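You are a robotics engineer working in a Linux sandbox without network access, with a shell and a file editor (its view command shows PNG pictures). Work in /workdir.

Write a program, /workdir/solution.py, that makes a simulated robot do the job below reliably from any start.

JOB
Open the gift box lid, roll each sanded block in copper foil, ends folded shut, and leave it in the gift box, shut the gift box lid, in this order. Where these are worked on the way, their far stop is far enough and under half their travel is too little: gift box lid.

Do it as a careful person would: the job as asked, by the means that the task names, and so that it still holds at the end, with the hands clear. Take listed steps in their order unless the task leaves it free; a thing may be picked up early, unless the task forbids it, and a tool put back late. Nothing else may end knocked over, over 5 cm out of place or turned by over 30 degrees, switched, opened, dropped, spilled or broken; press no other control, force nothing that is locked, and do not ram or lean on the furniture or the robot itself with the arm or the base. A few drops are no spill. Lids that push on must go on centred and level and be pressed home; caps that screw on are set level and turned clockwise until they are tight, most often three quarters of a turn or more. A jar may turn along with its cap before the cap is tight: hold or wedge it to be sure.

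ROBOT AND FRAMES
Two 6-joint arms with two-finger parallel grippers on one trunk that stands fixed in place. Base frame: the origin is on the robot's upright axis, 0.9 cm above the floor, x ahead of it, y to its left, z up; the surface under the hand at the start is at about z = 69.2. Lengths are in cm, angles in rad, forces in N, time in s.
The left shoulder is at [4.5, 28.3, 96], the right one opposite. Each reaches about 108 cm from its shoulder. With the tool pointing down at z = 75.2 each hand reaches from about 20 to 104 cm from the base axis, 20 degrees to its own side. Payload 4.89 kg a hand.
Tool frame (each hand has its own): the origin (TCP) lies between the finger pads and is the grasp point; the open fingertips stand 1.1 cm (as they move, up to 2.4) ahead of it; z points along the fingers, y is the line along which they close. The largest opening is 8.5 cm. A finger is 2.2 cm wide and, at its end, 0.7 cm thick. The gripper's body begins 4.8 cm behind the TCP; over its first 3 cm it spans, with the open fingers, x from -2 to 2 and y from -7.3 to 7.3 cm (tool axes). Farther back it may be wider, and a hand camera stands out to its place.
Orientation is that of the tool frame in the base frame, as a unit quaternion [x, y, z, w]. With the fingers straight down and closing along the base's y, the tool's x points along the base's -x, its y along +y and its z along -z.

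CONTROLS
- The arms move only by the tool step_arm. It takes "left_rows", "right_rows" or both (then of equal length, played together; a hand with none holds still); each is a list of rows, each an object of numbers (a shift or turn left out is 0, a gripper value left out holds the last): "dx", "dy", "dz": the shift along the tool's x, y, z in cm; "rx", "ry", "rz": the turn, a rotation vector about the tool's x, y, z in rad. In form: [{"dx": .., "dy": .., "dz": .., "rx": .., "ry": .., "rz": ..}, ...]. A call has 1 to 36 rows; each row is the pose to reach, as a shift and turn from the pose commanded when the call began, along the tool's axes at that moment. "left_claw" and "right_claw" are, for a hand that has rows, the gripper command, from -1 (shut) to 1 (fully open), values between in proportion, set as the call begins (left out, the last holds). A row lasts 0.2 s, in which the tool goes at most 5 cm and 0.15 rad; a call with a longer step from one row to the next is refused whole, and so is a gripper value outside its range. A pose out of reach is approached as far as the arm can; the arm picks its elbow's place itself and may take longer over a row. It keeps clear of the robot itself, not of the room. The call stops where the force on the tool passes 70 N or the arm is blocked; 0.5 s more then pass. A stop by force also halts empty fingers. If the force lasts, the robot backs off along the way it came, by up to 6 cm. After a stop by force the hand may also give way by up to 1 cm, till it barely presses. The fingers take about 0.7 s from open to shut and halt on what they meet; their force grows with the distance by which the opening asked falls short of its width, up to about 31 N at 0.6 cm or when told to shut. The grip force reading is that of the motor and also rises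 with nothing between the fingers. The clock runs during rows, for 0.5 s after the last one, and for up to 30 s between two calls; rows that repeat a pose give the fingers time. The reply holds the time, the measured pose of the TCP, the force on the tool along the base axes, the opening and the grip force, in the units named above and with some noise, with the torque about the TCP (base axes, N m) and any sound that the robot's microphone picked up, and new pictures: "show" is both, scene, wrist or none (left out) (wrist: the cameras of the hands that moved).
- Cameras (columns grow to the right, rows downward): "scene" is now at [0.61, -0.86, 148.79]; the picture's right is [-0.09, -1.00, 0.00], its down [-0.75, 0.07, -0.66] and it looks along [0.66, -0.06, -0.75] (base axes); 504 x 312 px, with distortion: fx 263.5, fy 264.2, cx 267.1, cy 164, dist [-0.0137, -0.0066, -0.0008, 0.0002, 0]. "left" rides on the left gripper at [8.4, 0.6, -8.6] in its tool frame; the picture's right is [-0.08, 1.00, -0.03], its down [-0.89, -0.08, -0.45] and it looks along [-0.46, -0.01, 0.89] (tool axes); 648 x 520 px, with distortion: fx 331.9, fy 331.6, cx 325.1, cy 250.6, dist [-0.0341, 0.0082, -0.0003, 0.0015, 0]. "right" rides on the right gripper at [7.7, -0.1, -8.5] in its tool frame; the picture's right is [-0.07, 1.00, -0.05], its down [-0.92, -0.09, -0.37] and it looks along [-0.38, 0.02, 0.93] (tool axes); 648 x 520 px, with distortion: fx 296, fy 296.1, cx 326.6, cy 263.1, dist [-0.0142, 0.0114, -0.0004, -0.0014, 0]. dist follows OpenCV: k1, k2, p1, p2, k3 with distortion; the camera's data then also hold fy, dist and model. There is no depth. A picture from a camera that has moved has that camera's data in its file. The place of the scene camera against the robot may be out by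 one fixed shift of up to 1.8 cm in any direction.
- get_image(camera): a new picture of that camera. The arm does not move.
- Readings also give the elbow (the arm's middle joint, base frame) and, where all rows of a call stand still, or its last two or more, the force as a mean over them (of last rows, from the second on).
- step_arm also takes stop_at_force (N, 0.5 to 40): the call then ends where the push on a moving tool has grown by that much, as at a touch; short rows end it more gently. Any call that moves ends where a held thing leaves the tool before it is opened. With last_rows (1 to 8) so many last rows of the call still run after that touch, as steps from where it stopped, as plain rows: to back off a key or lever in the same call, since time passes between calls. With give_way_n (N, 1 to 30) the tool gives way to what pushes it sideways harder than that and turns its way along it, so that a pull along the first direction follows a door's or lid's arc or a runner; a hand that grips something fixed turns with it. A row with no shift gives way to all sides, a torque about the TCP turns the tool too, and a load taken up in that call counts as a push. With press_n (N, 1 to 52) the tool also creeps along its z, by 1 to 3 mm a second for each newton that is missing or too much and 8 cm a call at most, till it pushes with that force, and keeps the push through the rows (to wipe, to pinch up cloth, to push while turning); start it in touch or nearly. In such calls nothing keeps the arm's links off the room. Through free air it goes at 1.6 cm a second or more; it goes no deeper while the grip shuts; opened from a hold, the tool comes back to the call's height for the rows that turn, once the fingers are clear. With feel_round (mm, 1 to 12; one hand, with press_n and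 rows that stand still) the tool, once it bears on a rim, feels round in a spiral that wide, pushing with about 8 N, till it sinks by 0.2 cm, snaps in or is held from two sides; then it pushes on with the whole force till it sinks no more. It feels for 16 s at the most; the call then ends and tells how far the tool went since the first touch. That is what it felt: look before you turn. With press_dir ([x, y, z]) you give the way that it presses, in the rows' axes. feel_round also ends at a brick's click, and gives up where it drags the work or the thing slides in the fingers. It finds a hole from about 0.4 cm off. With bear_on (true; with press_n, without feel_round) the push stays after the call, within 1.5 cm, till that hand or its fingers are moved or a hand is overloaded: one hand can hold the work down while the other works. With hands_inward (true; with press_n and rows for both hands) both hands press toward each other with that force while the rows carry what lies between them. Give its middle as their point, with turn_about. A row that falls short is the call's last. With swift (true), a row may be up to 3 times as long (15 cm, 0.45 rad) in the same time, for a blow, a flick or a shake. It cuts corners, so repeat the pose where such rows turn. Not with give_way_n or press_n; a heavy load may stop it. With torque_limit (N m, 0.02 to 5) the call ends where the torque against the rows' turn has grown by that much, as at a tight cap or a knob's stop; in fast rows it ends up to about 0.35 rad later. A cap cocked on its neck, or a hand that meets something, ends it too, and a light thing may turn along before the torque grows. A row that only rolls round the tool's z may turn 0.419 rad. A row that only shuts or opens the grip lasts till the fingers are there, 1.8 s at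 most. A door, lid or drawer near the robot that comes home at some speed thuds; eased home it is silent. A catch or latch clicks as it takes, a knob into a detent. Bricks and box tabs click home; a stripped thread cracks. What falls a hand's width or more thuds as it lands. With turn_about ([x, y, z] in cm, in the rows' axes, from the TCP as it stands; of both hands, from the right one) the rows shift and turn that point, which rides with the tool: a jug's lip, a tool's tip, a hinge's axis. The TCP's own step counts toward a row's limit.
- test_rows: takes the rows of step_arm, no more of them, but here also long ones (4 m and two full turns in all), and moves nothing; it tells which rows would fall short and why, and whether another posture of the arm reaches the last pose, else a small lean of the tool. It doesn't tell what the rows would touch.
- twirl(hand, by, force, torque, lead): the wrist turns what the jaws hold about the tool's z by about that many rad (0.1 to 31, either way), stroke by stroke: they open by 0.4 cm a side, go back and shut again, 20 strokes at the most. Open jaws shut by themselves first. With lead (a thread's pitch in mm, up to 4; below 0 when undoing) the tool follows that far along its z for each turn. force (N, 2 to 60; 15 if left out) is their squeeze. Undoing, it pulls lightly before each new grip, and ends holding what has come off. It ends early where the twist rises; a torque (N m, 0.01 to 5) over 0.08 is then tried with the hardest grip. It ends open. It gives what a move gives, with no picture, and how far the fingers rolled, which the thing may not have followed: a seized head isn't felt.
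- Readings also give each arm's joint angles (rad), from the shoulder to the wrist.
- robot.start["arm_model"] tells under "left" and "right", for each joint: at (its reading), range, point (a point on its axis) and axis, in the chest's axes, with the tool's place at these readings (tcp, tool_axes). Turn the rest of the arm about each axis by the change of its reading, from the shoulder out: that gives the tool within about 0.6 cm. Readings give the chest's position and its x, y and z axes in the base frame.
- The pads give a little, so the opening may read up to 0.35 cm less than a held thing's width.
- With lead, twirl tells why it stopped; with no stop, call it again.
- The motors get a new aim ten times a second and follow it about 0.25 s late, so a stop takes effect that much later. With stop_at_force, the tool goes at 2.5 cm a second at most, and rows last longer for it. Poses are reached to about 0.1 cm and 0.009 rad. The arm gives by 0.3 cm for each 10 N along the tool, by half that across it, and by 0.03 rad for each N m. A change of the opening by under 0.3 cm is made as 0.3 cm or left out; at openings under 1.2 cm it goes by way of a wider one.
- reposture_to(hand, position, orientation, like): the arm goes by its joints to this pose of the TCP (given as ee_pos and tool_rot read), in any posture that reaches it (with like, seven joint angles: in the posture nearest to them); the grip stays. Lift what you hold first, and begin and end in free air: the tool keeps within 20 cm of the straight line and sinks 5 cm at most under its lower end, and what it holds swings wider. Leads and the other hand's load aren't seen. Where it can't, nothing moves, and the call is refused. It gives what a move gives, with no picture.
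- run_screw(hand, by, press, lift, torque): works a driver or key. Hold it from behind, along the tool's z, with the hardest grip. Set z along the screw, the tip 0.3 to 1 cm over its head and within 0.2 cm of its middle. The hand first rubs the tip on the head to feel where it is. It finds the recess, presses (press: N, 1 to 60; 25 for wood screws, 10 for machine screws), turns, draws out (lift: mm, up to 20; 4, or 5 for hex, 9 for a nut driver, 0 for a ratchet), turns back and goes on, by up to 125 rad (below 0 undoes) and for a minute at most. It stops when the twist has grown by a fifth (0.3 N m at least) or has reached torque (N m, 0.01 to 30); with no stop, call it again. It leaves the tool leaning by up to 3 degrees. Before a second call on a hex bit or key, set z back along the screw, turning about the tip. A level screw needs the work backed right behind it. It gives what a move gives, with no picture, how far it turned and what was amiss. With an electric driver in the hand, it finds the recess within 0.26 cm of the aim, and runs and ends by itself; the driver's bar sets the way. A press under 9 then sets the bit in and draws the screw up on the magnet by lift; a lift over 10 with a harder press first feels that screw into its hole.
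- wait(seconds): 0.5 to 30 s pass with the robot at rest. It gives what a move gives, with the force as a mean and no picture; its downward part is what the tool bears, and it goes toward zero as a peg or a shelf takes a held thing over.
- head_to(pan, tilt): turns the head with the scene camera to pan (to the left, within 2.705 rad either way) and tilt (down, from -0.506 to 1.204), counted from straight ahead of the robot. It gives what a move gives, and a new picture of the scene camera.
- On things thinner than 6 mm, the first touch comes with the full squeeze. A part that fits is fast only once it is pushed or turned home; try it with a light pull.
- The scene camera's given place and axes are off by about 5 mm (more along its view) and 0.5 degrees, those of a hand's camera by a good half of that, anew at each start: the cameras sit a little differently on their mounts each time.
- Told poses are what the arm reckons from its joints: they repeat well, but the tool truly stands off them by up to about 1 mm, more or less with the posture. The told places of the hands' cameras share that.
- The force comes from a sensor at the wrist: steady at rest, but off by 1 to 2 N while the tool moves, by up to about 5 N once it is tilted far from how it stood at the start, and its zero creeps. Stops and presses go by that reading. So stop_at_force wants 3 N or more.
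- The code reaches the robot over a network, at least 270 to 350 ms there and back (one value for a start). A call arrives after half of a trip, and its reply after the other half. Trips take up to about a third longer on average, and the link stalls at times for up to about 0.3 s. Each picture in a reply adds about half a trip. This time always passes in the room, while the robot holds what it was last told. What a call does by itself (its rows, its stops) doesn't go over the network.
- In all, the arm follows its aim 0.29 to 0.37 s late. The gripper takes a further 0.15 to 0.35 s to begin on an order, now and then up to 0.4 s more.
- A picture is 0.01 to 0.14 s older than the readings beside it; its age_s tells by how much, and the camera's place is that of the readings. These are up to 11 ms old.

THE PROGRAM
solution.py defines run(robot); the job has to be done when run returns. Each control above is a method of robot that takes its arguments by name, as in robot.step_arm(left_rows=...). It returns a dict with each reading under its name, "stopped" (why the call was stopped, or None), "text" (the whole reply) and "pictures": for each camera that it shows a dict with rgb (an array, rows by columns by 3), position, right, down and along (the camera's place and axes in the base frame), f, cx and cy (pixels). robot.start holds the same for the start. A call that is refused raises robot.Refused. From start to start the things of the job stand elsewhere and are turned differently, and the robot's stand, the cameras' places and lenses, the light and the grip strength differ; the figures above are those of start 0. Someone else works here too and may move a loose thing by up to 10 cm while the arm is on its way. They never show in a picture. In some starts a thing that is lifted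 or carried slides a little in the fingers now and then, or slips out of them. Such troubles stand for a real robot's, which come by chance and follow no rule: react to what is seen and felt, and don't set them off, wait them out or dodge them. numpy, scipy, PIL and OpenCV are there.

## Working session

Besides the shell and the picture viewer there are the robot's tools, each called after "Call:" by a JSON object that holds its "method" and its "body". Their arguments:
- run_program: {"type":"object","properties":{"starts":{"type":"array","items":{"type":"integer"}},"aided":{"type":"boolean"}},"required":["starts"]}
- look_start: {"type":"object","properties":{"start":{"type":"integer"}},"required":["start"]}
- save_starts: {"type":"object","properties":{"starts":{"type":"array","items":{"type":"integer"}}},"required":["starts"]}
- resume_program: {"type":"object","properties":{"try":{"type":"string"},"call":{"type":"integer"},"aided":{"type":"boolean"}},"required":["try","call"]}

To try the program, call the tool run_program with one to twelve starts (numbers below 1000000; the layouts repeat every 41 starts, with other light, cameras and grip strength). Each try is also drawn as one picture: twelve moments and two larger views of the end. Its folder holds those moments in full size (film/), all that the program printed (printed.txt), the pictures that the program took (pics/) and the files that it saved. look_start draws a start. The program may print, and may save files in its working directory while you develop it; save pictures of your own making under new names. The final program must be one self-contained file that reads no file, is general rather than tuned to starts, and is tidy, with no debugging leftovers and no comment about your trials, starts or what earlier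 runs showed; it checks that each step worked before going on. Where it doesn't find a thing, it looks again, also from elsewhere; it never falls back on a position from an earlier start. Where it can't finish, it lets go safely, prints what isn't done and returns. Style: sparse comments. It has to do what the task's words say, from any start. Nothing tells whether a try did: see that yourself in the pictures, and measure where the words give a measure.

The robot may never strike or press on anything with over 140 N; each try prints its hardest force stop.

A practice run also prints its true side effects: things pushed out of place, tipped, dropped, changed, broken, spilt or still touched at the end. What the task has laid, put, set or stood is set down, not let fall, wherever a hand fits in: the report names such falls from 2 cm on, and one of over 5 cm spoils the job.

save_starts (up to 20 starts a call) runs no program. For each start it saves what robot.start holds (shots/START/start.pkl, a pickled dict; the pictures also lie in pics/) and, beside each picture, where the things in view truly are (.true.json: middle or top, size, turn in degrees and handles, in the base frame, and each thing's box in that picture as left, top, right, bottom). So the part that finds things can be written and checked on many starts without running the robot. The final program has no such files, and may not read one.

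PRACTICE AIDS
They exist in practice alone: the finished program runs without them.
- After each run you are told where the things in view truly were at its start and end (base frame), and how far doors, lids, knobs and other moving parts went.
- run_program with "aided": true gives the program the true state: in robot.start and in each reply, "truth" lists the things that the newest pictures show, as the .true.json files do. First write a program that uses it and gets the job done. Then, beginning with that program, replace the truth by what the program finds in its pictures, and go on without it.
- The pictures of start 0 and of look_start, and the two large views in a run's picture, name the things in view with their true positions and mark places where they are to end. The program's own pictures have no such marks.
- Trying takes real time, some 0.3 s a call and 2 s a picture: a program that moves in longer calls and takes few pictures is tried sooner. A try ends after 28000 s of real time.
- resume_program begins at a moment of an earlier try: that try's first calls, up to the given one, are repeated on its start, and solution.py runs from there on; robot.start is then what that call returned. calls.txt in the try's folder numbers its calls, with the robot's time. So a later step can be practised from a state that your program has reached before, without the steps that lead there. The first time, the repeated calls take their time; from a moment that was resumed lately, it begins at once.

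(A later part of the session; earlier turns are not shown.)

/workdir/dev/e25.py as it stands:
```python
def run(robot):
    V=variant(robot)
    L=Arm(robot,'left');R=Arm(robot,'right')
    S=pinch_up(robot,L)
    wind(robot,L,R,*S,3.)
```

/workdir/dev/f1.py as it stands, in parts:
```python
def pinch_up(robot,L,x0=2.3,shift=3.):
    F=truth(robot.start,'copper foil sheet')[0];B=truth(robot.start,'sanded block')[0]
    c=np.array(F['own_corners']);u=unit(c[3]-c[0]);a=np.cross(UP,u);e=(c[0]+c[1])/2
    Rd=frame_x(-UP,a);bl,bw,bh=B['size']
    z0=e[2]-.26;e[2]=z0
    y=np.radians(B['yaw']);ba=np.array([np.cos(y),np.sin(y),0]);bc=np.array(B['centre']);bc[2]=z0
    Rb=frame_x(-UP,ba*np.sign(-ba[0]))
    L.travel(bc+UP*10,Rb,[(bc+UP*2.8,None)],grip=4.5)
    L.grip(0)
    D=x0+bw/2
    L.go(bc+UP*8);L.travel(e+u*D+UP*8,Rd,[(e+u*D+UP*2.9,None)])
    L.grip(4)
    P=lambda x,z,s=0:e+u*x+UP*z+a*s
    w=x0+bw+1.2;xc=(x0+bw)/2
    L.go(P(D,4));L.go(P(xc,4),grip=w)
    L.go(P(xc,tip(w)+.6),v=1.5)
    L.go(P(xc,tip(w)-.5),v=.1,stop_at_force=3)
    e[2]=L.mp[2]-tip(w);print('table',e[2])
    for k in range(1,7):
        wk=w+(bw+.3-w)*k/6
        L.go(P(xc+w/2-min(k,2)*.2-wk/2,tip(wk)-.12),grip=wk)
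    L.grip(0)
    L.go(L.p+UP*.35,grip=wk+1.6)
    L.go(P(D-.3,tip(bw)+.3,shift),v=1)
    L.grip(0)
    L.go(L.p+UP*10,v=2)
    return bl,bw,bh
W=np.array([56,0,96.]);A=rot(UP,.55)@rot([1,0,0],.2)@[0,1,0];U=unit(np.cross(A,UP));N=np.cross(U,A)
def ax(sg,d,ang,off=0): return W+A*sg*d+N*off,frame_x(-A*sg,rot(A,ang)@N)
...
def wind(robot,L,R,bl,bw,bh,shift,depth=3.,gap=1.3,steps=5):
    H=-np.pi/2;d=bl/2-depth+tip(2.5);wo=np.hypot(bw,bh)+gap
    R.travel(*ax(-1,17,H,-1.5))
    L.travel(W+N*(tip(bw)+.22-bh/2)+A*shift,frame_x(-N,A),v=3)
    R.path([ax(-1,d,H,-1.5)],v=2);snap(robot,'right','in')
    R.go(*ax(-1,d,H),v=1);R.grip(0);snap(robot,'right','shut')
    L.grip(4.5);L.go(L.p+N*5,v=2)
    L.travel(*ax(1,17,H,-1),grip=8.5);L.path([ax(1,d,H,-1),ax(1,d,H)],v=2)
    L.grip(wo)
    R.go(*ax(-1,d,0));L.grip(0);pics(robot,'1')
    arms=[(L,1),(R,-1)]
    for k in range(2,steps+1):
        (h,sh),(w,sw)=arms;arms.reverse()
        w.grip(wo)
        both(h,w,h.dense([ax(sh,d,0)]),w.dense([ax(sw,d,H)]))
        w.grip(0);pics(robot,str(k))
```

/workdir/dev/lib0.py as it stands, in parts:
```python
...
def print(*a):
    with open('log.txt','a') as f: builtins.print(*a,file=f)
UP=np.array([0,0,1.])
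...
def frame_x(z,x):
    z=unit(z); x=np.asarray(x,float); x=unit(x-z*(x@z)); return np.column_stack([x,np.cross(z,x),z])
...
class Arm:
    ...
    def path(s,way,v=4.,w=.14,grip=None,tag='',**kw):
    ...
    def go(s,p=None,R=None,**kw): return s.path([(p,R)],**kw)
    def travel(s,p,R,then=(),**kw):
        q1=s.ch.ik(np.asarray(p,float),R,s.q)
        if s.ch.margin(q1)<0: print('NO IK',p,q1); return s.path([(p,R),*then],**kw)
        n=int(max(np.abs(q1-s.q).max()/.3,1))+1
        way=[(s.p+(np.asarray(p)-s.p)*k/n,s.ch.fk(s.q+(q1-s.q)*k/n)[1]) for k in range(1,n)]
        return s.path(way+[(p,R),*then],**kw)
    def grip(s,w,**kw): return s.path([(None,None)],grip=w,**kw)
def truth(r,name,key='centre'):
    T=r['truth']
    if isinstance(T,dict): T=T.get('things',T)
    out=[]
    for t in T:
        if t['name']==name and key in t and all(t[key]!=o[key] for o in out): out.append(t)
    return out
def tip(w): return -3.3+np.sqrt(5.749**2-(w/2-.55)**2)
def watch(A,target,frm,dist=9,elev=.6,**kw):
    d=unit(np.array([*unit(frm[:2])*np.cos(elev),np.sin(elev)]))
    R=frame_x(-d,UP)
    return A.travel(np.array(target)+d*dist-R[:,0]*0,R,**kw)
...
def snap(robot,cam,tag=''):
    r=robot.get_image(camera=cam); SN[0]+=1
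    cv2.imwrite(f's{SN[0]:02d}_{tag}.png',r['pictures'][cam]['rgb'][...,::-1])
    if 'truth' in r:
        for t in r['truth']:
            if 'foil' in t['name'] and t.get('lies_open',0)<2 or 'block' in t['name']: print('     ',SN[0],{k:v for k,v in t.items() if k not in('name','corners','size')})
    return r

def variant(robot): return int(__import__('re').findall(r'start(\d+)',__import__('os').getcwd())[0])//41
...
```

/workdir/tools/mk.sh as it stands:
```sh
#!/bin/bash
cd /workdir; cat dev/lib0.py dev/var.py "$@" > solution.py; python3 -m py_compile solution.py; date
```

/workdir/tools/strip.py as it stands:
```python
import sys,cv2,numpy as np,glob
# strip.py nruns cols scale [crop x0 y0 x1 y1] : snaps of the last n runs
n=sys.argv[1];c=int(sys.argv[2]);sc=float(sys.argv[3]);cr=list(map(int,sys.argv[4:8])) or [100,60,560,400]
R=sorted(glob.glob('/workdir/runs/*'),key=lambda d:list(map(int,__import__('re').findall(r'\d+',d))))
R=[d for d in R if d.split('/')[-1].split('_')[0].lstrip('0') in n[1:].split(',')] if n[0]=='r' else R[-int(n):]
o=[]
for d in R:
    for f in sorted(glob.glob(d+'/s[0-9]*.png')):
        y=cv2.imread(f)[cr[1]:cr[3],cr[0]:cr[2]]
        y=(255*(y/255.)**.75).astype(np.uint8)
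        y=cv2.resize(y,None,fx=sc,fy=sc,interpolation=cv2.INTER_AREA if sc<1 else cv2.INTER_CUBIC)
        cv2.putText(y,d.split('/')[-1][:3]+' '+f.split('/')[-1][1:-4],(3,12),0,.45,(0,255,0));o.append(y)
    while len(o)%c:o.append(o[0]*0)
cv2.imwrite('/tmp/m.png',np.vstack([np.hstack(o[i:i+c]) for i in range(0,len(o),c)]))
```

```bash
cd /workdir; python3 tools/strip.py 1 4 0.6 0 0 648 520; grep -v "^      " runs/038*/log.txt | grep "gf=3" | cut -c1-120
```

```text
[6.0] left  p=[71.16 23.39 72.96] err=[-0.04  0.09  0.02] f=[-0.1  0.1  0.5] w=2.6 gf=37.3 stop= 
[7.5] left  p=[71.17 23.36 78.12] err=[-0.03  0.06 -0.02] f=[-0.3  0.3 -0.2] w=2.6 gf=36.8 stop= 
[10.1] left  p=[52.66 10.97 73.06] err=[0.01 0.04 0.02] f=[ 0.2  0.  -0.6] w=2.6 gf=37.0 stop= 
[32.2] left  p=[52.77 10.94 72.62] err=[0.07 0.01 0.17] f=[0.  0.1 3.4] w=2.6 gf=36.1 stop= 
[40.4] left  p=[52.27 13.97 82.91] err=[0.03 0.06 0.02] f=[-0.5 -0.2 -1. ] w=2.67 gf=36.7 stop= 
[48.2] left  p=[54.64  2.23 98.34] err=[-0.    0.01  0.06] f=[ 0.   0.6 -0.2] w=2.67 gf=36.7 stop= 
[54.6] right  p=[58.83 -4.54 94.93] err=[0.03 0.02 0.01] f=[-1.4  1.2  1.5] w=1.81 gf=37.1 stop= 
[75.8] right  p=[58.87 -4.54 94.87] err=[ 0.07  0.02 -0.05] f=[-1.5  1.6  1.7] w=1.81 gf=36.7 stop= 
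[78.6] left  p=[53.19  4.63 97.14] err=[-0.01  0.07  0.06] f=[-0.8 -2.4  1.2] w=0.15 gf=37.2 stop= 
```

View /tmp/m.png

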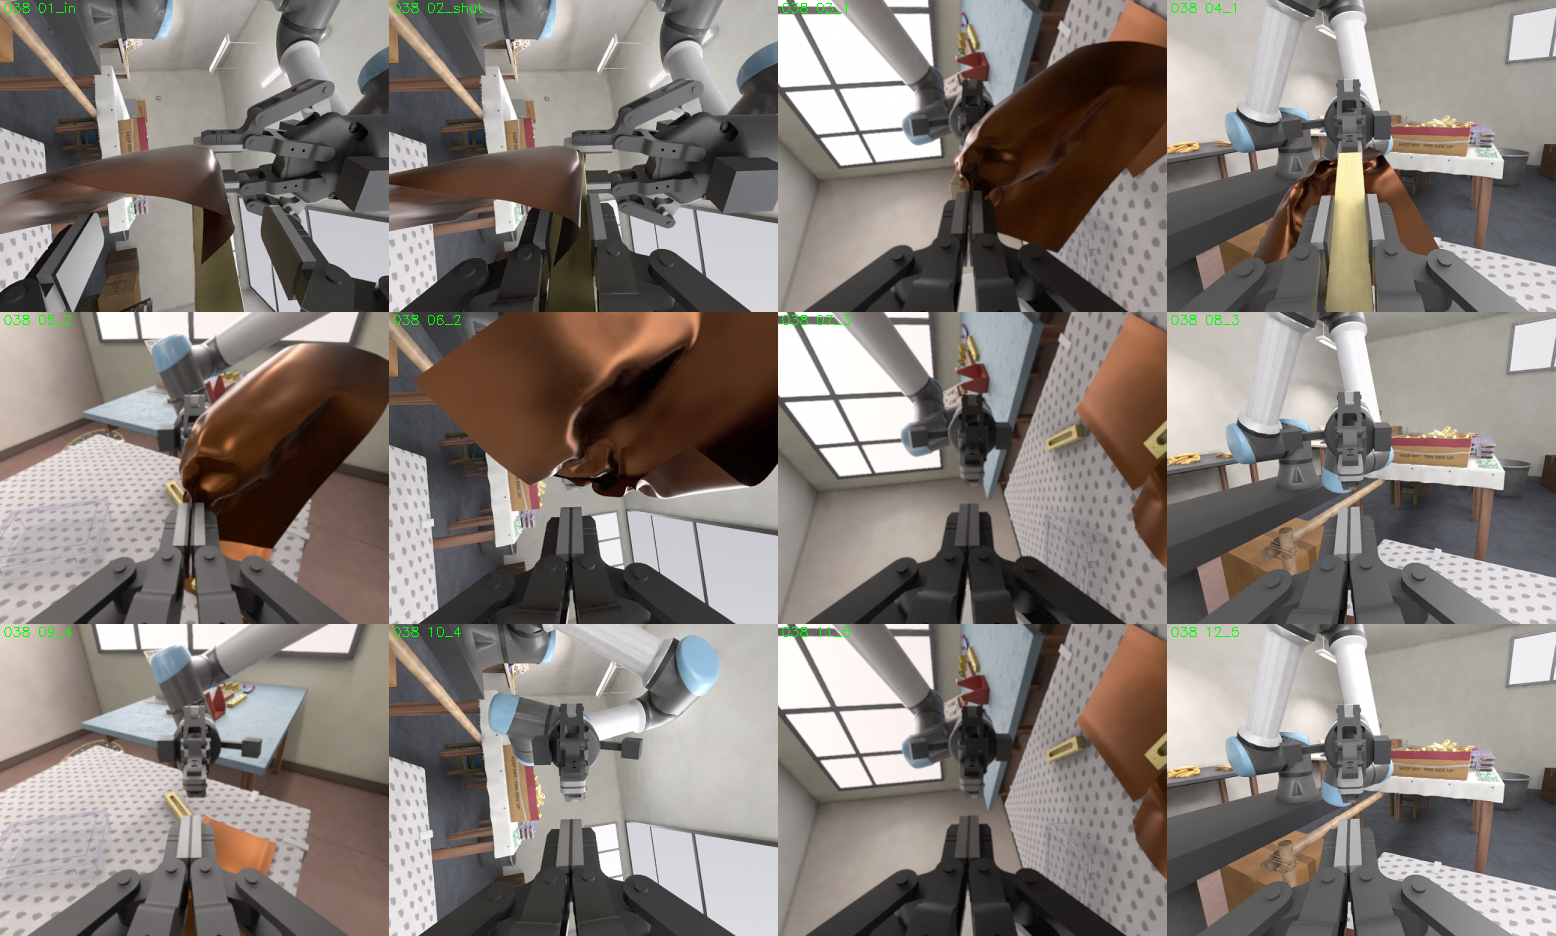

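```bash
cd /workdir; sed -n 17,32p runs/038*/log.txt | cut -c1-260; ls runs/038*/film
```

```text
[30.4] left  p=[52.75 10.94 72.59] err=[0.05 0.01 0.14] f=[-1.1  0.3  4.6] w=2.93 gf=0.3 stop= 
[32.2] left  p=[52.77 10.94 72.62] err=[0.07 0.01 0.17] f=[0.  0.1 3.4] w=2.6 gf=36.1 stop= 
[34.2] left  p=[52.78 10.93 72.82] err=[0.08 0.   0.02] f=[ 0.1  0.  -0.4] w=4.48 gf=0.3 stop= 
[36.0] left  p=[52.29 13.9  72.9 ] err=[ 0.05 -0.01  0.01] f=[-0.1 -0.5 -0.1] w=4.48 gf=0.0 stop= 
[38.4] left  p=[52.33 13.96 72.88] err=[ 0.09  0.05 -0.01] f=[-6.4 -0.5 -0.2] w=2.72 gf=29.4 stop= 
[40.4] left  p=[52.27 13.97 82.91] err=[0.03 0.06 0.02] f=[-0.5 -0.2 -1. ] w=2.67 gf=36.7 stop= 
[45.4] right  p=[ 64.65 -13.98  91.11] err=[ 0.1  -0.03 -0.04] f=[-0.9  1.8  1.6] w=8.53 gf=0.1 stop= 
[48.2] left  p=[54.64  2.23 98.34] err=[-0.    0.01  0.06] f=[ 0.   0.6 -0.2] w=2.67 gf=36.7 stop= 
[50.4] right  p=[58.67 -4.33 93.46] err=[ 0.03 -0.03  0.01] f=[-1.   0.6  1.9] w=8.53 gf=0.1 stop= 
      1 {'centre': [55.7, 0.5, 90.4], 'top_z': 98.5, 'own_corners': [[57.1, 6.5, 97.8], [59.4, -6.3, 93.9], [58.3, -8.0, 81.6], [58.2, 10.8, 84.1]], 'lies_open': 0.26}
      1 {'centre': [58.3, -11.9, 70.2], 'top_z': 70.4, 'own_corners': [[49.5, -2.7, 70.4], [50.1, -21.7, 70.4], [67.1, -21.1, 70.4], [66.5, -2.1, 70.4]], 'lies_open': 1.0}
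      1 {'centre': [58.7, -2.4, 95.3], 'yaw': 132.0, 'tilt': 11, 'foot_top_z': [93.1, 97.4]}
      1 {'centre': [73.6, -19.3, 71.0], 'yaw': -28.0, 'tilt': 0, 'foot_top_z': [70.1, 71.9]}
[52.4] right  p=[58.84 -4.54 94.93] err=[0.04 0.02 0.01] f=[-0.9  1.7  1.8] w=8.53 gf=0.0 stop= 
[54.6] right  p=[58.83 -4.54 94.93] err=[0.03 0.02 0.01] f=[-1.4  1.2  1.5] w=1.81 gf=37.1 stop= 
      2 {'centre': [55.8, 0.5, 90.4], 'top_z': 98.5, 'own_corners': [[57.1, 6.5, 97.8], [59.4, -6.3, 93.9], [58.4, -8.0, 81.7], [58.3, 10.8, 84.2]], 'lies_open': 0.26}
00_0s.png
01_12s.png
02_19s.png
03_30s.png
04_36s.png
05_50s.png
06_57s.png
07_72s.png
08_79s.png
09_93s.png
10_101s.png
11_113s.png
```

View /workdir/runs/038_start45/film.png

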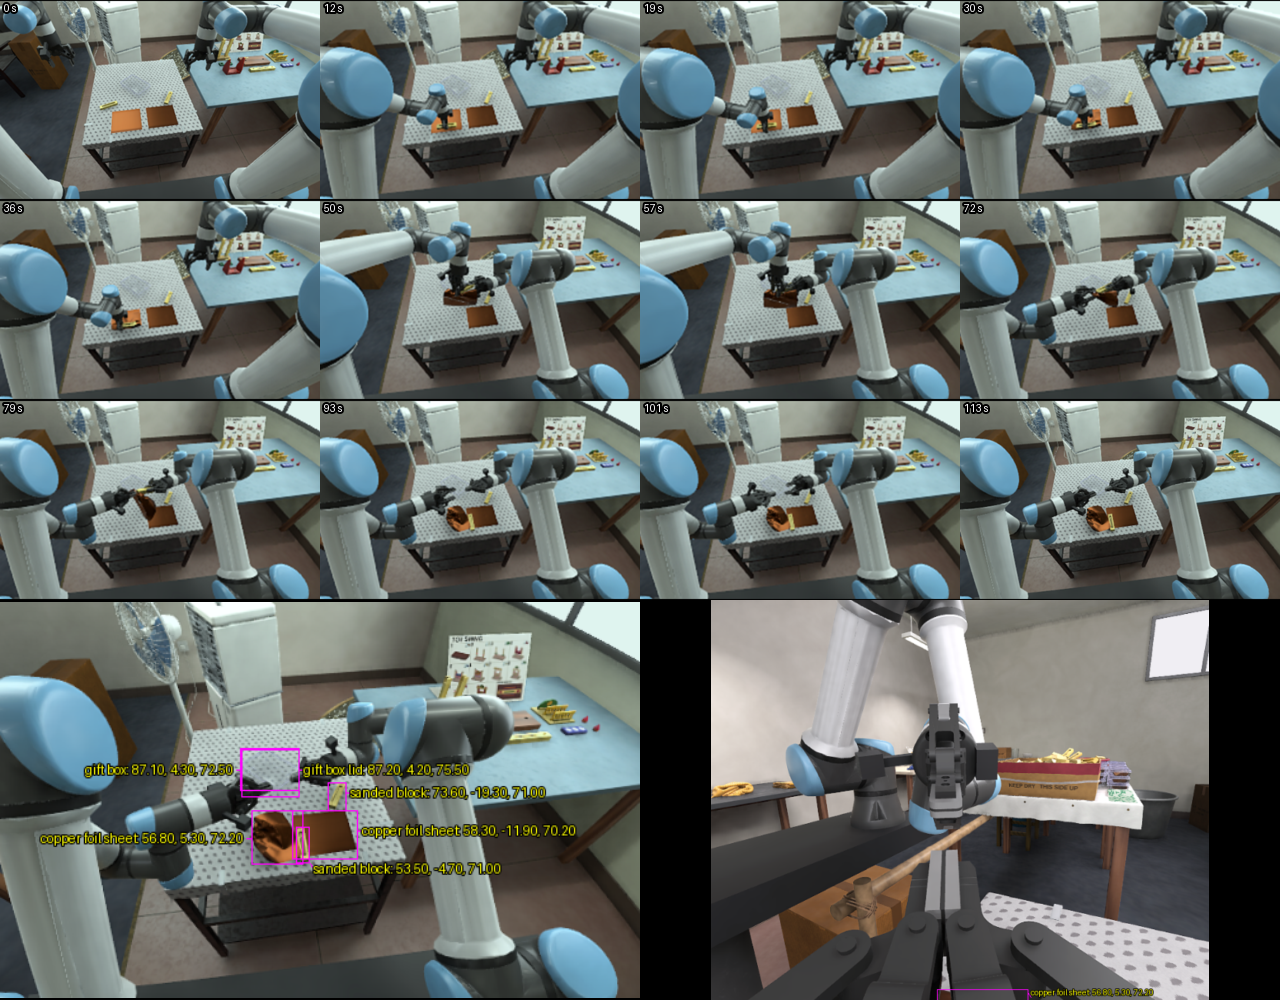

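```bash
cd /workdir; python3 -c "
import cv2,glob,numpy as np
F=sorted(glob.glob('runs/038*/film/*.png'))[1:6]
I=[cv2.imread(f) for f in F];print(I[0].shape)
h,w=I[0].shape[:2]
cv2.imwrite('/tmp/m.png',np.hstack([cv2.resize(i[int(h*.35):int(h*.72),int(w*.28):int(w*.52)],None,fx=2,fy=2,interpolation=cv2.INTER_CUBIC) for i in I]))"
```

```text
(400, 640, 3)
```

View /tmp/m.png

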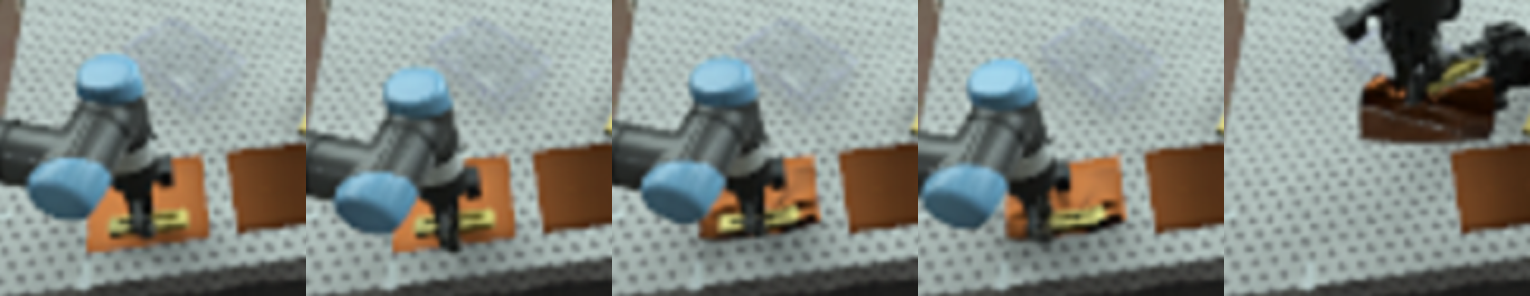

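```bash
cd /workdir; python3 - <<'EOF'
s=open('dev/f1.py').read()
a=s.index("    w=x0+bw+1.2");b=s.index("    return bl,bw,bh")
s=s[:a]+"""    hw=1.1;Q=frame_x(-UP,-u)
    L.go(P(D,6));L.travel(P(-hw-.6,6),Q)
    L.go(P(-hw-.6,tip(8.5)+.6),grip=8.5,v=1.5)
    L.go(P(-hw-.6,tip(8.5)-.5),v=.1,stop_at_force=3)
    e[2]=L.mp[2]-tip(8.5);print('table',e[2])
    T=lambda x,z:(P(x-hw,z+tip(8.5)),None)
    arc=lambda t:(.4+k*t+r*(1-np.cos(t)),r*np.sin(t)+.02)
    L.path([T(-.6,.02)]+[T(*arc(t)) for t in np.linspace(0,top,16)],v=.5)
    see('up')
    x,z=arc(top)
    L.path([T(x-2,z+1.2),T(x-2,6)],v=1)
    xc=(2+x0+bw+1.2)/2;w=8.
    L.travel(P(xc,7),Rd,[(P(xc,tip(bw)+.2),None)],grip=w)
    see('free')
    L.grip(0)
    see('shut')
    L.go(L.p+UP*5,v=2)
    see('lift')
"""+s[b:]
s=s.replace("x0=2.3,shift=3.","x0=5.2,r=3.,k=.6,top=1.9,see=lambda t:0")
open('dev/f1.py','w').write(s)
EOF
cat > dev/e26.py <<'EOF'
def run(robot):
    V=variant(robot)
    L=Arm(robot,'left');R=Arm(robot,'right')
    watch(R,np.array([54,11,71]),np.array([0,-1,0]),dist=14,elev=.3)
    S=pinch_up(robot,L,*[(5.2,3,.6,1.9),(4.2,2.4,.6,1.9),(5.2,2.2,.8,1.8)][V],see=lambda t:snap(robot,'right',t))
EOF
tools/mk.sh dev/f1.py dev/e26.py
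```

```text
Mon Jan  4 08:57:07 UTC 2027
```

Call:
{"method": "run_program", "body": {"starts": [4,45,86], "aided": true}}

```text
start 4: the program ran to its end; ended at 40 s after 19 calls; force stops 0; side effects: roll block is still touched; roll foil is still touched; picture: runs/039_start4/film.png
truly, at the start (base frame, cm): gift box lid middle [87.2, 4.2, 75.5], turned to -0.0 degrees (shut 0.0, open 175.0); gift box top [87.3, 4.1, 70.4], turned -137.0 degrees; copper foil sheet middle [57.5, 11.1, 70.2], its own corners [[48.7, 20.3, 70.4], [49.4, 1.3, 70.4], [66.3, 1.9, 70.4], [65.7, 20.9, 70.4]], 100% lying open; copper foil sheet middle [58.3, -11.9, 70.2], its own corners [[49.5, -2.7, 70.4], [50.1, -21.7, 70.4], [67.1, -21.1, 70.4], [66.5, -2.1, 70.4]], 100% lying open; sanded block middle [71.2, 23.3, 71.0], turned 109.0 degrees; sanded block middle [73.6, -19.3, 71.0], turned -28.0 degrees
truly, at the end (base frame, cm): gift box lid middle [87.2, 4.2, 75.5], turned to -0.0 degrees (shut 0.0, open 175.0); gift box top [87.3, 4.1, 70.4], turned -137.0 degrees; copper foil sheet middle [58.8, 11.1, 72.2], its own corners [[53.3, 20.4, 76.9], [53.9, 1.5, 76.9], [66.8, 1.8, 70.3], [66.4, 20.8, 70.3]], 83% lying open; copper foil sheet middle [58.3, -11.9, 70.2], its own corners [[49.5, -2.7, 70.4], [50.1, -21.7, 70.4], [67.1, -21.1, 70.4], [66.5, -2.1, 70.4]], 100% lying open; sanded block middle [54.6, 11.0, 75.4], turned 92.0 degrees; sanded block middle [73.6, -19.3, 71.0], turned -28.0 degrees; gift box middle [87.1, 4.3, 72.5], turned -137.0 degrees
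truly, parts that move: gift box lid turns from 0 (shut) to 175 (open) degrees: -0 at the start, -0 to -0 on the way, -0 at the end

start 45: the program ran to its end; ended at 47 s after 19 calls; force stops 0; side effects: roll block is still touched; roll foil is still touched; picture: runs/039_start45/film.png
truly, at the start (base frame, cm): gift box lid middle [87.2, 4.2, 75.5], turned to -0.0 degrees (shut 0.0, open 175.0); gift box top [87.3, 4.1, 70.4], turned -137.0 degrees; copper foil sheet middle [57.5, 11.1, 70.2], its own corners [[48.7, 20.3, 70.4], [49.4, 1.3, 70.4], [66.3, 1.9, 70.4], [65.7, 20.9, 70.4]], 100% lying open; copper foil sheet middle [58.3, -11.9, 70.2], its own corners [[49.5, -2.7, 70.4], [50.1, -21.7, 70.4], [67.1, -21.1, 70.4], [66.5, -2.1, 70.4]], 100% lying open; sanded block middle [71.2, 23.3, 71.0], turned 109.0 degrees; sanded block middle [73.6, -19.3, 71.0], turned -28.0 degrees
truly, at the end (base frame, cm): gift box lid middle [87.2, 4.2, 75.5], turned to -0.0 degrees (shut 0.0, open 175.0); gift box top [87.3, 4.1, 70.4], turned -137.0 degrees; copper foil sheet middle [58.2, 11.2, 72.5], its own corners [[53.2, 20.3, 77.6], [53.7, 1.6, 77.7], [66.3, 2.0, 70.3], [65.5, 21.0, 70.3]], 81% lying open; copper foil sheet middle [58.3, -11.9, 70.2], its own corners [[49.5, -2.7, 70.4], [50.1, -21.7, 70.4], [67.1, -21.1, 70.4], [66.5, -2.1, 70.4]], 100% lying open; sanded block middle [54.1, 10.9, 76.0], turned 92.0 degrees; sanded block middle [73.6, -19.3, 71.0], turned -28.0 degrees; gift box middle [87.1, 4.3, 72.5], turned -137.0 degrees
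truly, parts that move: gift box lid turns from 0 (shut) to 175 (open) degrees: -0 at the start, -0 to -0 on the way, -0 at the end

start 86: the program ran to its end; ended at 43 s after 19 calls; force stops 0; side effects: roll block is still touched; roll foil is still touched; picture: runs/039_start86/film.png
truly, at the start (base frame, cm): gift box lid middle [87.2, 4.2, 75.5], turned to -0.0 degrees (shut 0.0, open 175.0); gift box top [87.3, 4.1, 70.4], turned -137.0 degrees; copper foil sheet middle [57.5, 11.1, 70.2], its own corners [[48.7, 20.3, 70.4], [49.4, 1.3, 70.4], [66.3, 1.9, 70.4], [65.7, 20.9, 70.4]], 100% lying open; copper foil sheet middle [58.3, -11.9, 70.2], its own corners [[49.5, -2.7, 70.4], [50.1, -21.7, 70.4], [67.1, -21.1, 70.4], [66.5, -2.1, 70.4]], 100% lying open; sanded block middle [71.2, 23.3, 71.0], turned 109.0 degrees; sanded block middle [73.6, -19.3, 71.0], turned -28.0 degrees
truly, at the end (base frame, cm): gift box lid middle [87.2, 4.2, 75.5], turned to -0.0 degrees (shut 0.0, open 175.0); gift box top [87.3, 4.1, 70.4], turned -137.0 degrees; copper foil sheet middle [58.2, 11.1, 72.7], its own corners [[54.6, 19.6, 77.8], [54.3, 1.7, 77.4], [66.1, 1.9, 70.1], [65.5, 20.9, 70.1]], 81% lying open; copper foil sheet middle [58.3, -11.9, 70.2], its own corners [[49.5, -2.7, 70.4], [50.1, -21.7, 70.4], [67.1, -21.1, 70.4], [66.5, -2.1, 70.4]], 100% lying open; sanded block middle [54.6, 11.0, 76.0], turned 92.0 degrees; sanded block middle [73.6, -19.3, 71.0], turned -28.0 degrees; gift box middle [87.1, 4.3, 72.5], turned -137.0 degrees
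truly, parts that move: gift box lid turns from 0 (shut) to 175 (open) degrees: -0 at the start, -0 to -0 on the way, -0 at the end
```

```bash
cd /workdir; python3 tools/strip.py 3 4 0.8
```

```text
(no output)
```

View /tmp/m.png

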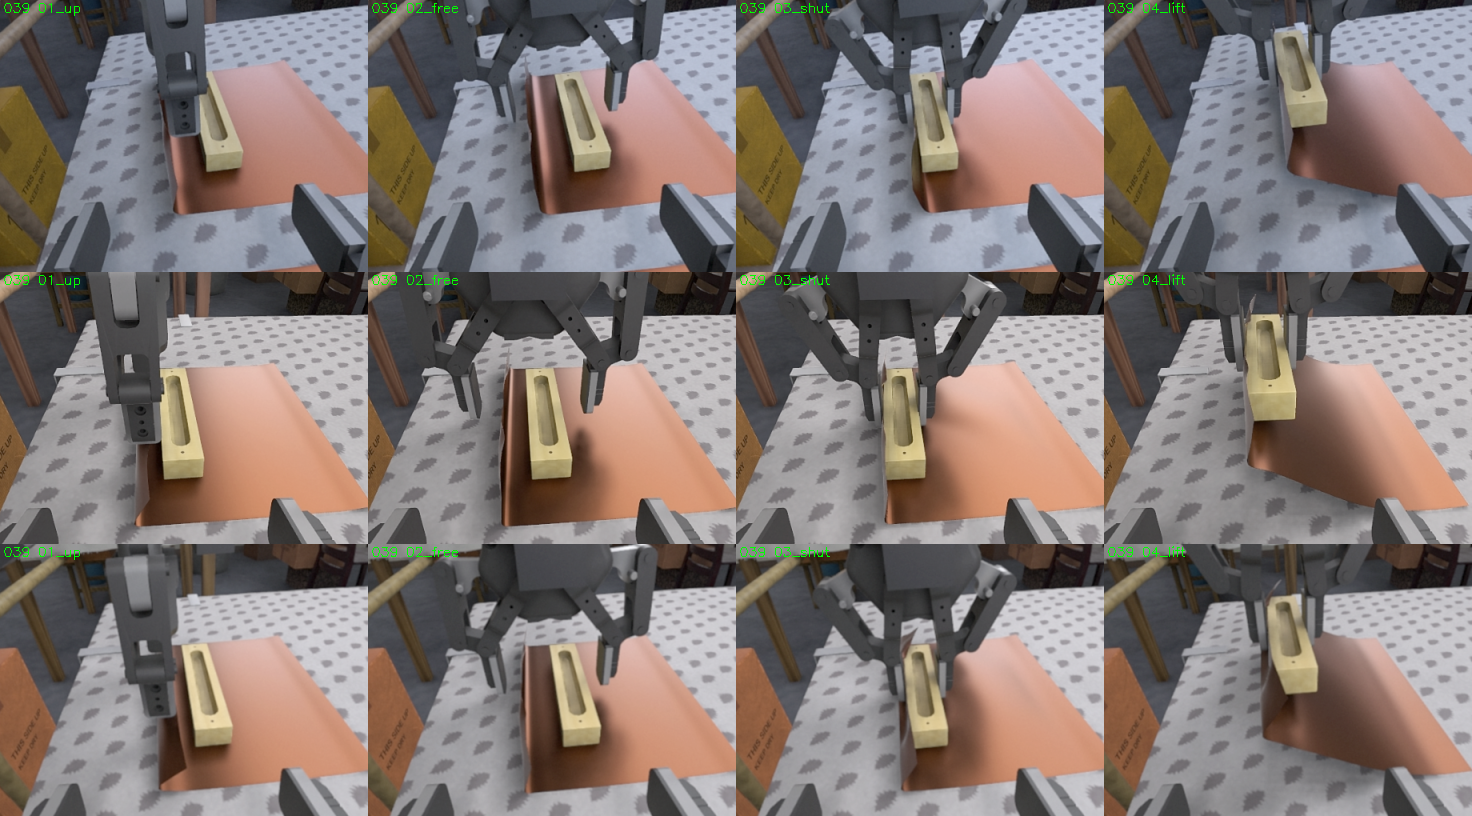

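```bash
cd /workdir
python3 - <<'EOF'
s=open('dev/f1.py').read()
s=s.replace("x0=5.2,r=3.,","x0=4.2,r=2.4,")
a=s.index("    R.travel(*ax(-1,17");b=s.index("    L.grip(4.5);")
s=s[:a]+"""    R.travel(*ax(-1,17,0))
    L.go(L.p+UP*12+[4,0,0],v=2)
    L.travel(W+N*(tip(bw)+.15-bh/2)+A*shift,frame_x(-N,A),v=2)
    R.path([ax(-1,d,0)],v=2);R.grip(wo);snap(robot,'right','in')
    R.go(*ax(-1,d,H));R.grip(0);snap(robot,'right','shut')
"""+s[b:]
open('dev/f1.py','w').write(s)
EOF
sed -i 's/\*S,3\./*S,0./' dev/e25.py
tools/mk.sh dev/f1.py dev/e25.py
```

```text
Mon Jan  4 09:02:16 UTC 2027
```

Call:
{"method": "run_program", "body": {"starts": [45], "aided": true}}

```text
start 45: the program ran to its end; ended at 109 s after 52 calls; force stops 0; side effects: roll block is still touched; picture: runs/040_start45/film.png
truly, at the start (base frame, cm): gift box lid middle [87.2, 4.2, 75.5], turned to -0.0 degrees (shut 0.0, open 175.0); gift box top [87.3, 4.1, 70.4], turned -137.0 degrees; copper foil sheet middle [57.5, 11.1, 70.2], its own corners [[48.7, 20.3, 70.4], [49.4, 1.3, 70.4], [66.3, 1.9, 70.4], [65.7, 20.9, 70.4]], 100% lying open; copper foil sheet middle [58.3, -11.9, 70.2], its own corners [[49.5, -2.7, 70.4], [50.1, -21.7, 70.4], [67.1, -21.1, 70.4], [66.5, -2.1, 70.4]], 100% lying open; sanded block middle [71.2, 23.3, 71.0], turned 109.0 degrees; sanded block middle [73.6, -19.3, 71.0], turned -28.0 degrees
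truly, at the end (base frame, cm): gift box lid middle [87.2, 4.2, 75.5], turned to -0.0 degrees (shut 0.0, open 175.0); gift box top [87.3, 4.1, 70.4], turned -137.0 degrees; copper foil sheet middle [60.8, 11.0, 70.2], its own corners [[52.3, 20.4, 70.4], [52.5, 1.4, 70.4], [69.4, 1.6, 70.4], [69.2, 20.6, 70.4]], 100% lying open; copper foil sheet middle [58.3, -11.9, 70.2], its own corners [[49.5, -2.7, 70.4], [50.1, -21.7, 70.4], [67.1, -21.1, 70.4], [66.5, -2.1, 70.4]], 100% lying open; sanded block middle [56.2, -0.2, 96.0], turned 122.0 degrees; sanded block middle [73.6, -19.3, 71.0], turned -28.0 degrees; gift box middle [87.1, 4.3, 72.5], turned -137.0 degrees
truly, parts that move: gift box lid turns from 0 (shut) to 175 (open) degrees: -0 at the start, -0 to -0 on the way, -0 at the end
```

```bash
cd /workdir; python3 tools/strip.py 1 4 0.6 0 0 648 520; grep "yaw" runs/040*/log.txt | grep -v "73.6, -19.3" | cut -c1-120; grep -o "right .* w=.* gf=3\|left .* w=.* gf=3" runs/040*/log.txt | awk '{print $1,$(NF-1)}' | tr '\n' ' '
```

```text
      1 {'centre': [56.0, -0.1, 95.9], 'yaw': 121.0, 'tilt': 11, 'foot_top_z': [93.9, 98.0]}
      2 {'centre': [56.0, 0.0, 96.0], 'yaw': 121.0, 'tilt': 11, 'foot_top_z': [93.9, 98.0]}
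      3 {'centre': [56.1, -0.1, 96.0], 'yaw': 121.0, 'tilt': 90, 'foot_top_z': [93.6, 98.4]}
      4 {'centre': [56.1, -0.1, 96.0], 'yaw': 121.0, 'tilt': 90, 'foot_top_z': [93.6, 98.4]}
      5 {'centre': [56.1, -0.1, 95.9], 'yaw': 122.0, 'tilt': 169, 'foot_top_z': [93.9, 98.0]}
      6 {'centre': [56.1, -0.1, 95.9], 'yaw': 122.0, 'tilt': 169, 'foot_top_z': [93.9, 98.0]}
      7 {'centre': [56.2, -0.1, 96.0], 'yaw': 122.0, 'tilt': 90, 'foot_top_z': [93.5, 98.4]}
      8 {'centre': [56.2, -0.1, 96.0], 'yaw': 122.0, 'tilt': 90, 'foot_top_z': [93.5, 98.4]}
      9 {'centre': [56.1, -0.2, 95.9], 'yaw': 122.0, 'tilt': 11, 'foot_top_z': [93.9, 97.9]}
      10 {'centre': [56.1, -0.2, 95.9], 'yaw': 122.0, 'tilt': 11, 'foot_top_z': [93.9, 97.9]}
      11 {'centre': [56.2, -0.2, 96.0], 'yaw': 122.0, 'tilt': 90, 'foot_top_z': [93.5, 98.5]}
      12 {'centre': [56.2, -0.2, 96.0], 'yaw': 122.0, 'tilt': 90, 'foot_top_z': [93.5, 98.4]}
left w=2.6 left w=2.6 left w=2.6 left w=2.6 left w=2.6 left w=2.6 left w=2.6 right w=1.81 right w=1.81 left w=2.65 right w=1.81 left w=2.6 right w=1.81 left w=2.6 
```

View /tmp/m.png

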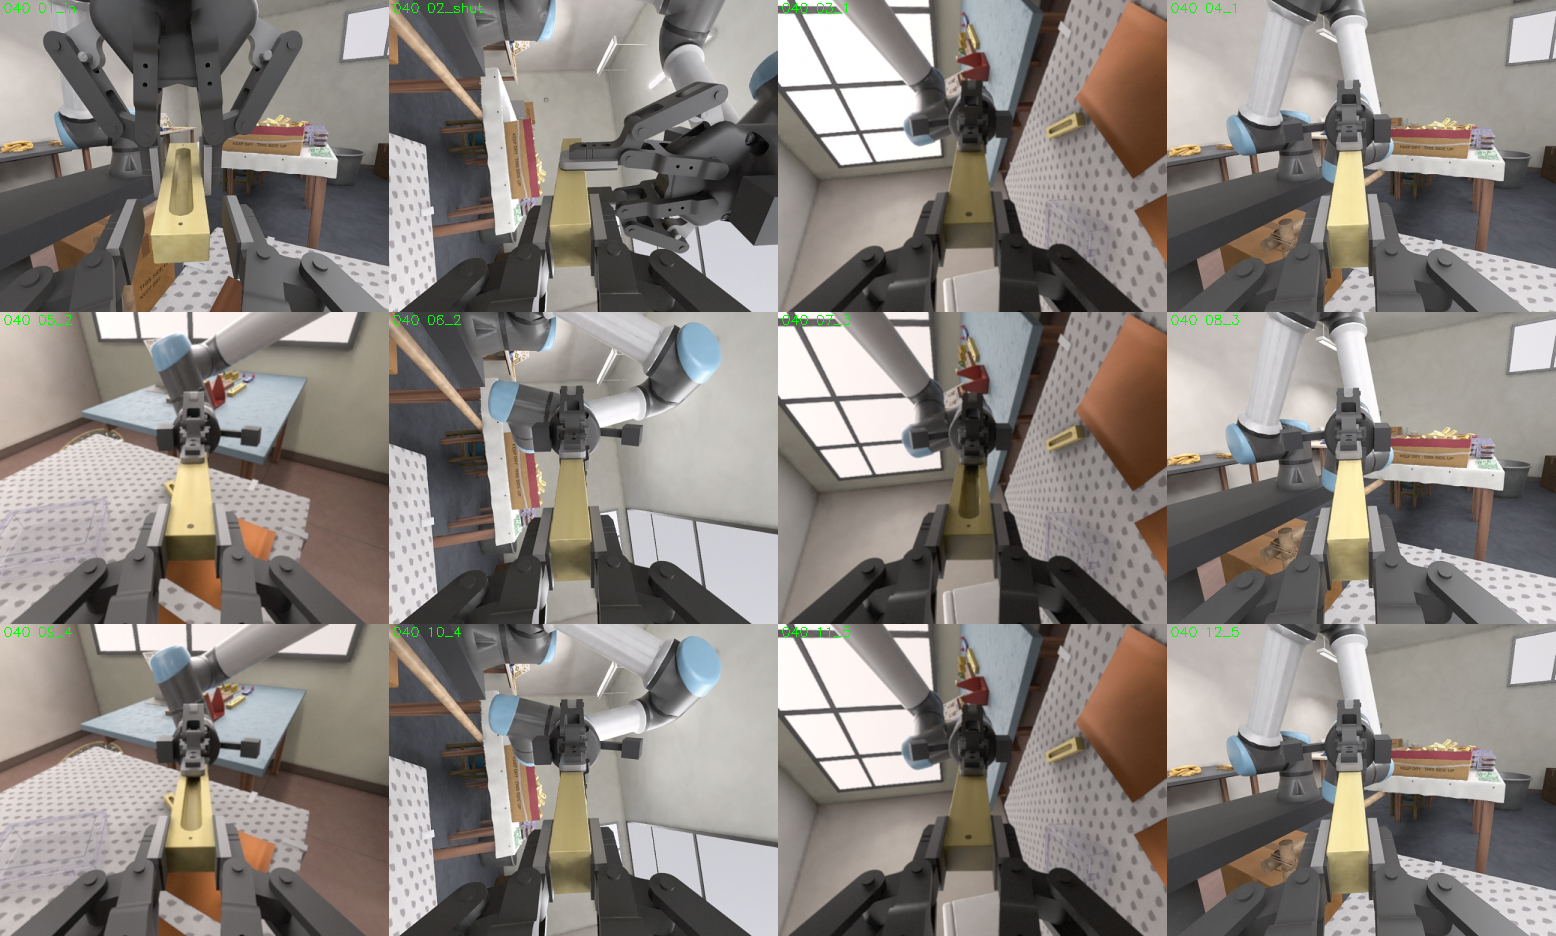

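```bash
cd /workdir; python3 - <<'EOF'
s=open('dev/f1.py').read()
s=s.replace("def pinch_up(robot,L,","def pinch_up(robot,L,R,").replace("r=2.4,k=.6","r=2.4,k=.35")
a=s.index("    arc=lambda");b=s.index("    see('up')")
s=s[:a]+"""    L.path([T(-.6,.02),T(.4,.02)],v=.4);e+=u*.4
    Qa=frame_x(-UP+a*.5-u*.1,-a);k_=Qa.T@-UP;pa=P(13,0)-Qa@[1.1*np.sign(k_[0]),.5*np.sign(k_[1]),tip(0)]
    R.travel(pa+UP*6-a*6,Qa,[(pa+UP*.5,None)],grip=0);R.go(pa-UP*.6,v=.15,stop_at_force=5)
    arc=lambda t:(.2+k*t+r*(1-np.cos(t)),r*np.sin(t)+.02)
    L.path([T(*arc(t)) for t in np.linspace(0,top,16)],v=.5)
"""+s[b:]
s=s.replace("    xc=(2+x0","    R.path([(pa+UP*2,None),(pa+UP*12-a*14,None)],v=2);R.grip(8.5)\n    xc=(1.6+x0")
s=s.replace("    see('lift')","    see('lift')\n    if max(t['top_z'] for t in truth(robot.get_image(camera='scene'),'copper foil sheet'))<z0+4: raise SystemExit('no foil')")
open('dev/f1.py','w').write(s)
EOF
tools/mk.sh dev/f1.py dev/e25.py
```

```text
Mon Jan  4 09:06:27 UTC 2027
```

Call:
{"method": "run_program", "body": {"starts": [45], "aided": true}}

```text
start 45: the program crashed; ended at 0 s after 0 calls; force stops 0; side effects: none; picture: runs/041_start45/film.png
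truly, at the start (base frame, cm): gift box lid middle [87.2, 4.2, 75.5], turned to -0.0 degrees (shut 0.0, open 175.0); gift box top [87.3, 4.1, 70.4], turned -137.0 degrees; copper foil sheet middle [57.5, 11.1, 70.2], its own corners [[48.7, 20.3, 70.4], [49.4, 1.3, 70.4], [66.3, 1.9, 70.4], [65.7, 20.9, 70.4]], 100% lying open; copper foil sheet middle [58.3, -11.9, 70.2], its own corners [[49.5, -2.7, 70.4], [50.1, -21.7, 70.4], [67.1, -21.1, 70.4], [66.5, -2.1, 70.4]], 100% lying open; sanded block middle [71.2, 23.3, 71.0], turned 109.0 degrees; sanded block middle [73.6, -19.3, 71.0], turned -28.0 degrees
truly, at the end (base frame, cm): gift box lid middle [87.2, 4.2, 75.5], turned to -0.0 degrees (shut 0.0, open 175.0); gift box top [87.3, 4.1, 70.4], turned -137.0 degrees; copper foil sheet middle [57.5, 11.1, 70.2], its own corners [[48.7, 20.3, 70.4], [49.4, 1.3, 70.4], [66.3, 1.9, 70.4], [65.7, 20.9, 70.4]], 100% lying open; copper foil sheet middle [58.3, -11.9, 70.2], its own corners [[49.5, -2.7, 70.4], [50.1, -21.7, 70.4], [67.1, -21.1, 70.4], [66.5, -2.1, 70.4]], 100% lying open; sanded block middle [71.2, 23.3, 71.0], turned 109.0 degrees; sanded block middle [73.6, -19.3, 71.0], turned -28.0 degrees
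truly, parts that move: gift box lid turns from 0 (shut) to 175 (open) degrees: -0 at the start, -0 to -0 on the way, -0 at the end
Traceback (most recent call last):
  File "solution.py", line 182, in run
    S=pinch_up(robot,L)
TypeError: pinch_up() missing 1 required positional argument: 'R'
```

```bash
cd /workdir; python3 tools/strip.py 1 4 0.6 0 0 648 520; grep "yaw" runs/041*/log.txt | grep -v "73.6, -19.3" | cut -c1-80 | awk 'NR%2==0'; grep -o "right .* w=.* gf=3\|left .* w=.* gf=3" runs/041*/log.txt | awk '{print $1,$(NF-1)}' | tr '\n' ' '
```

```text
Traceback (most recent call last):
  File "/workdir/tools/strip.py", line 14, in <module>
    cv2.imwrite('/tmp/m.png',np.vstack([np.hstack(o[i:i+c]) for i in range(0,len(o),c)]))
                             ~~~~~~~~~^^^^^^^^^^^^^^^^^^^^^^^^^^^^^^^^^^^^^^^^^^^^^^^^^^
ValueError: need at least one array to concatenate
grep: runs/041*/log.txt: No such file or directory
grep: runs/041*/log.txt: No such file or directory
```

```bash
cd /workdir; sed -i 's/pinch_up(robot,L)/pinch_up(robot,L,R)/' dev/e25.py; tools/mk.sh dev/f1.py dev/e25.py
```

```text
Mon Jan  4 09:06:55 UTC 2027
```

Call:
{"method": "run_program", "body": {"starts": [45], "aided": true}}

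```text
start 45: the program ran to its end; ended at 132 s after 58 calls; force stops 0; side effects: none; picture: runs/042_start45/film.png
truly, at the start (base frame, cm): gift box lid middle [87.2, 4.2, 75.5], turned to -0.0 degrees (shut 0.0, open 175.0); gift box top [87.3, 4.1, 70.4], turned -137.0 degrees; copper foil sheet middle [57.5, 11.1, 70.2], its own corners [[48.7, 20.3, 70.4], [49.4, 1.3, 70.4], [66.3, 1.9, 70.4], [65.7, 20.9, 70.4]], 100% lying open; copper foil sheet middle [58.3, -11.9, 70.2], its own corners [[49.5, -2.7, 70.4], [50.1, -21.7, 70.4], [67.1, -21.1, 70.4], [66.5, -2.1, 70.4]], 100% lying open; sanded block middle [71.2, 23.3, 71.0], turned 109.0 degrees; sanded block middle [73.6, -19.3, 71.0], turned -28.0 degrees
truly, at the end (base frame, cm): gift box lid middle [87.2, 4.2, 75.5], turned to -0.0 degrees (shut 0.0, open 175.0); gift box top [87.3, 4.1, 70.4], turned -137.0 degrees; copper foil sheet middle [58.5, 0.2, 71.4], its own corners [[55.0, 4.0, 70.8], [62.5, 8.5, 75.1], [70.5, -2.2, 71.5], [54.0, -7.0, 70.2]], 73% lying open; copper foil sheet middle [58.3, -12.0, 70.2], its own corners [[49.6, -2.7, 70.4], [50.1, -21.7, 70.4], [67.1, -21.2, 70.4], [66.5, -2.3, 70.3]], 100% lying open; sanded block middle [117.9, 24.6, 71.4], turned -132.0 degrees; sanded block middle [73.6, -19.3, 71.0], turned -28.0 degrees; gift box middle [87.1, 4.3, 72.5], turned -137.0 degrees
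truly, parts that move: gift box lid turns from 0 (shut) to 175 (open) degrees: -0 at the start, -0 to -0 on the way, -0 at the end
```

```bash
cd /workdir; python3 tools/strip.py 1 4 0.6 0 0 648 520; grep "yaw" runs/042*/log.txt | grep -v "73.6, -19.3" | cut -c1-80 | awk 'NR%2==0'; grep -o "right .* w=.* gf=3\|left .* w=.* gf=3" runs/042*/log.txt | awk '{print $1,$(NF-1)}' | tr '\n' ' '
```

```text
      2 {'centre': [56.1, -0.1, 96.4], 'yaw': 121.0, 'tilt': 19, 'foot_top_z': [
      4 {'centre': [59.5, 1.6, 99.9], 'yaw': 53.0, 'tilt': 106, 'foot_top_z': [9
      6 {'centre': [117.9, 24.6, 71.4], 'yaw': -132.0, 'tilt': 90, 'foot_top_z':
      8 {'centre': [117.9, 24.6, 71.4], 'yaw': -132.0, 'tilt': 90, 'foot_top_z':
      10 {'centre': [117.9, 24.6, 71.4], 'yaw': -132.0, 'tilt': 90, 'foot_top_z'
      12 {'centre': [117.9, 24.6, 71.4], 'yaw': -132.0, 'tilt': 90, 'foot_top_z'
left w=2.6 left w=2.6 left w=2.6 left w=2.65 left w=2.65 left w=2.65 left w=2.65 right w=2.09 right w=1.88 right w=0.0 
```

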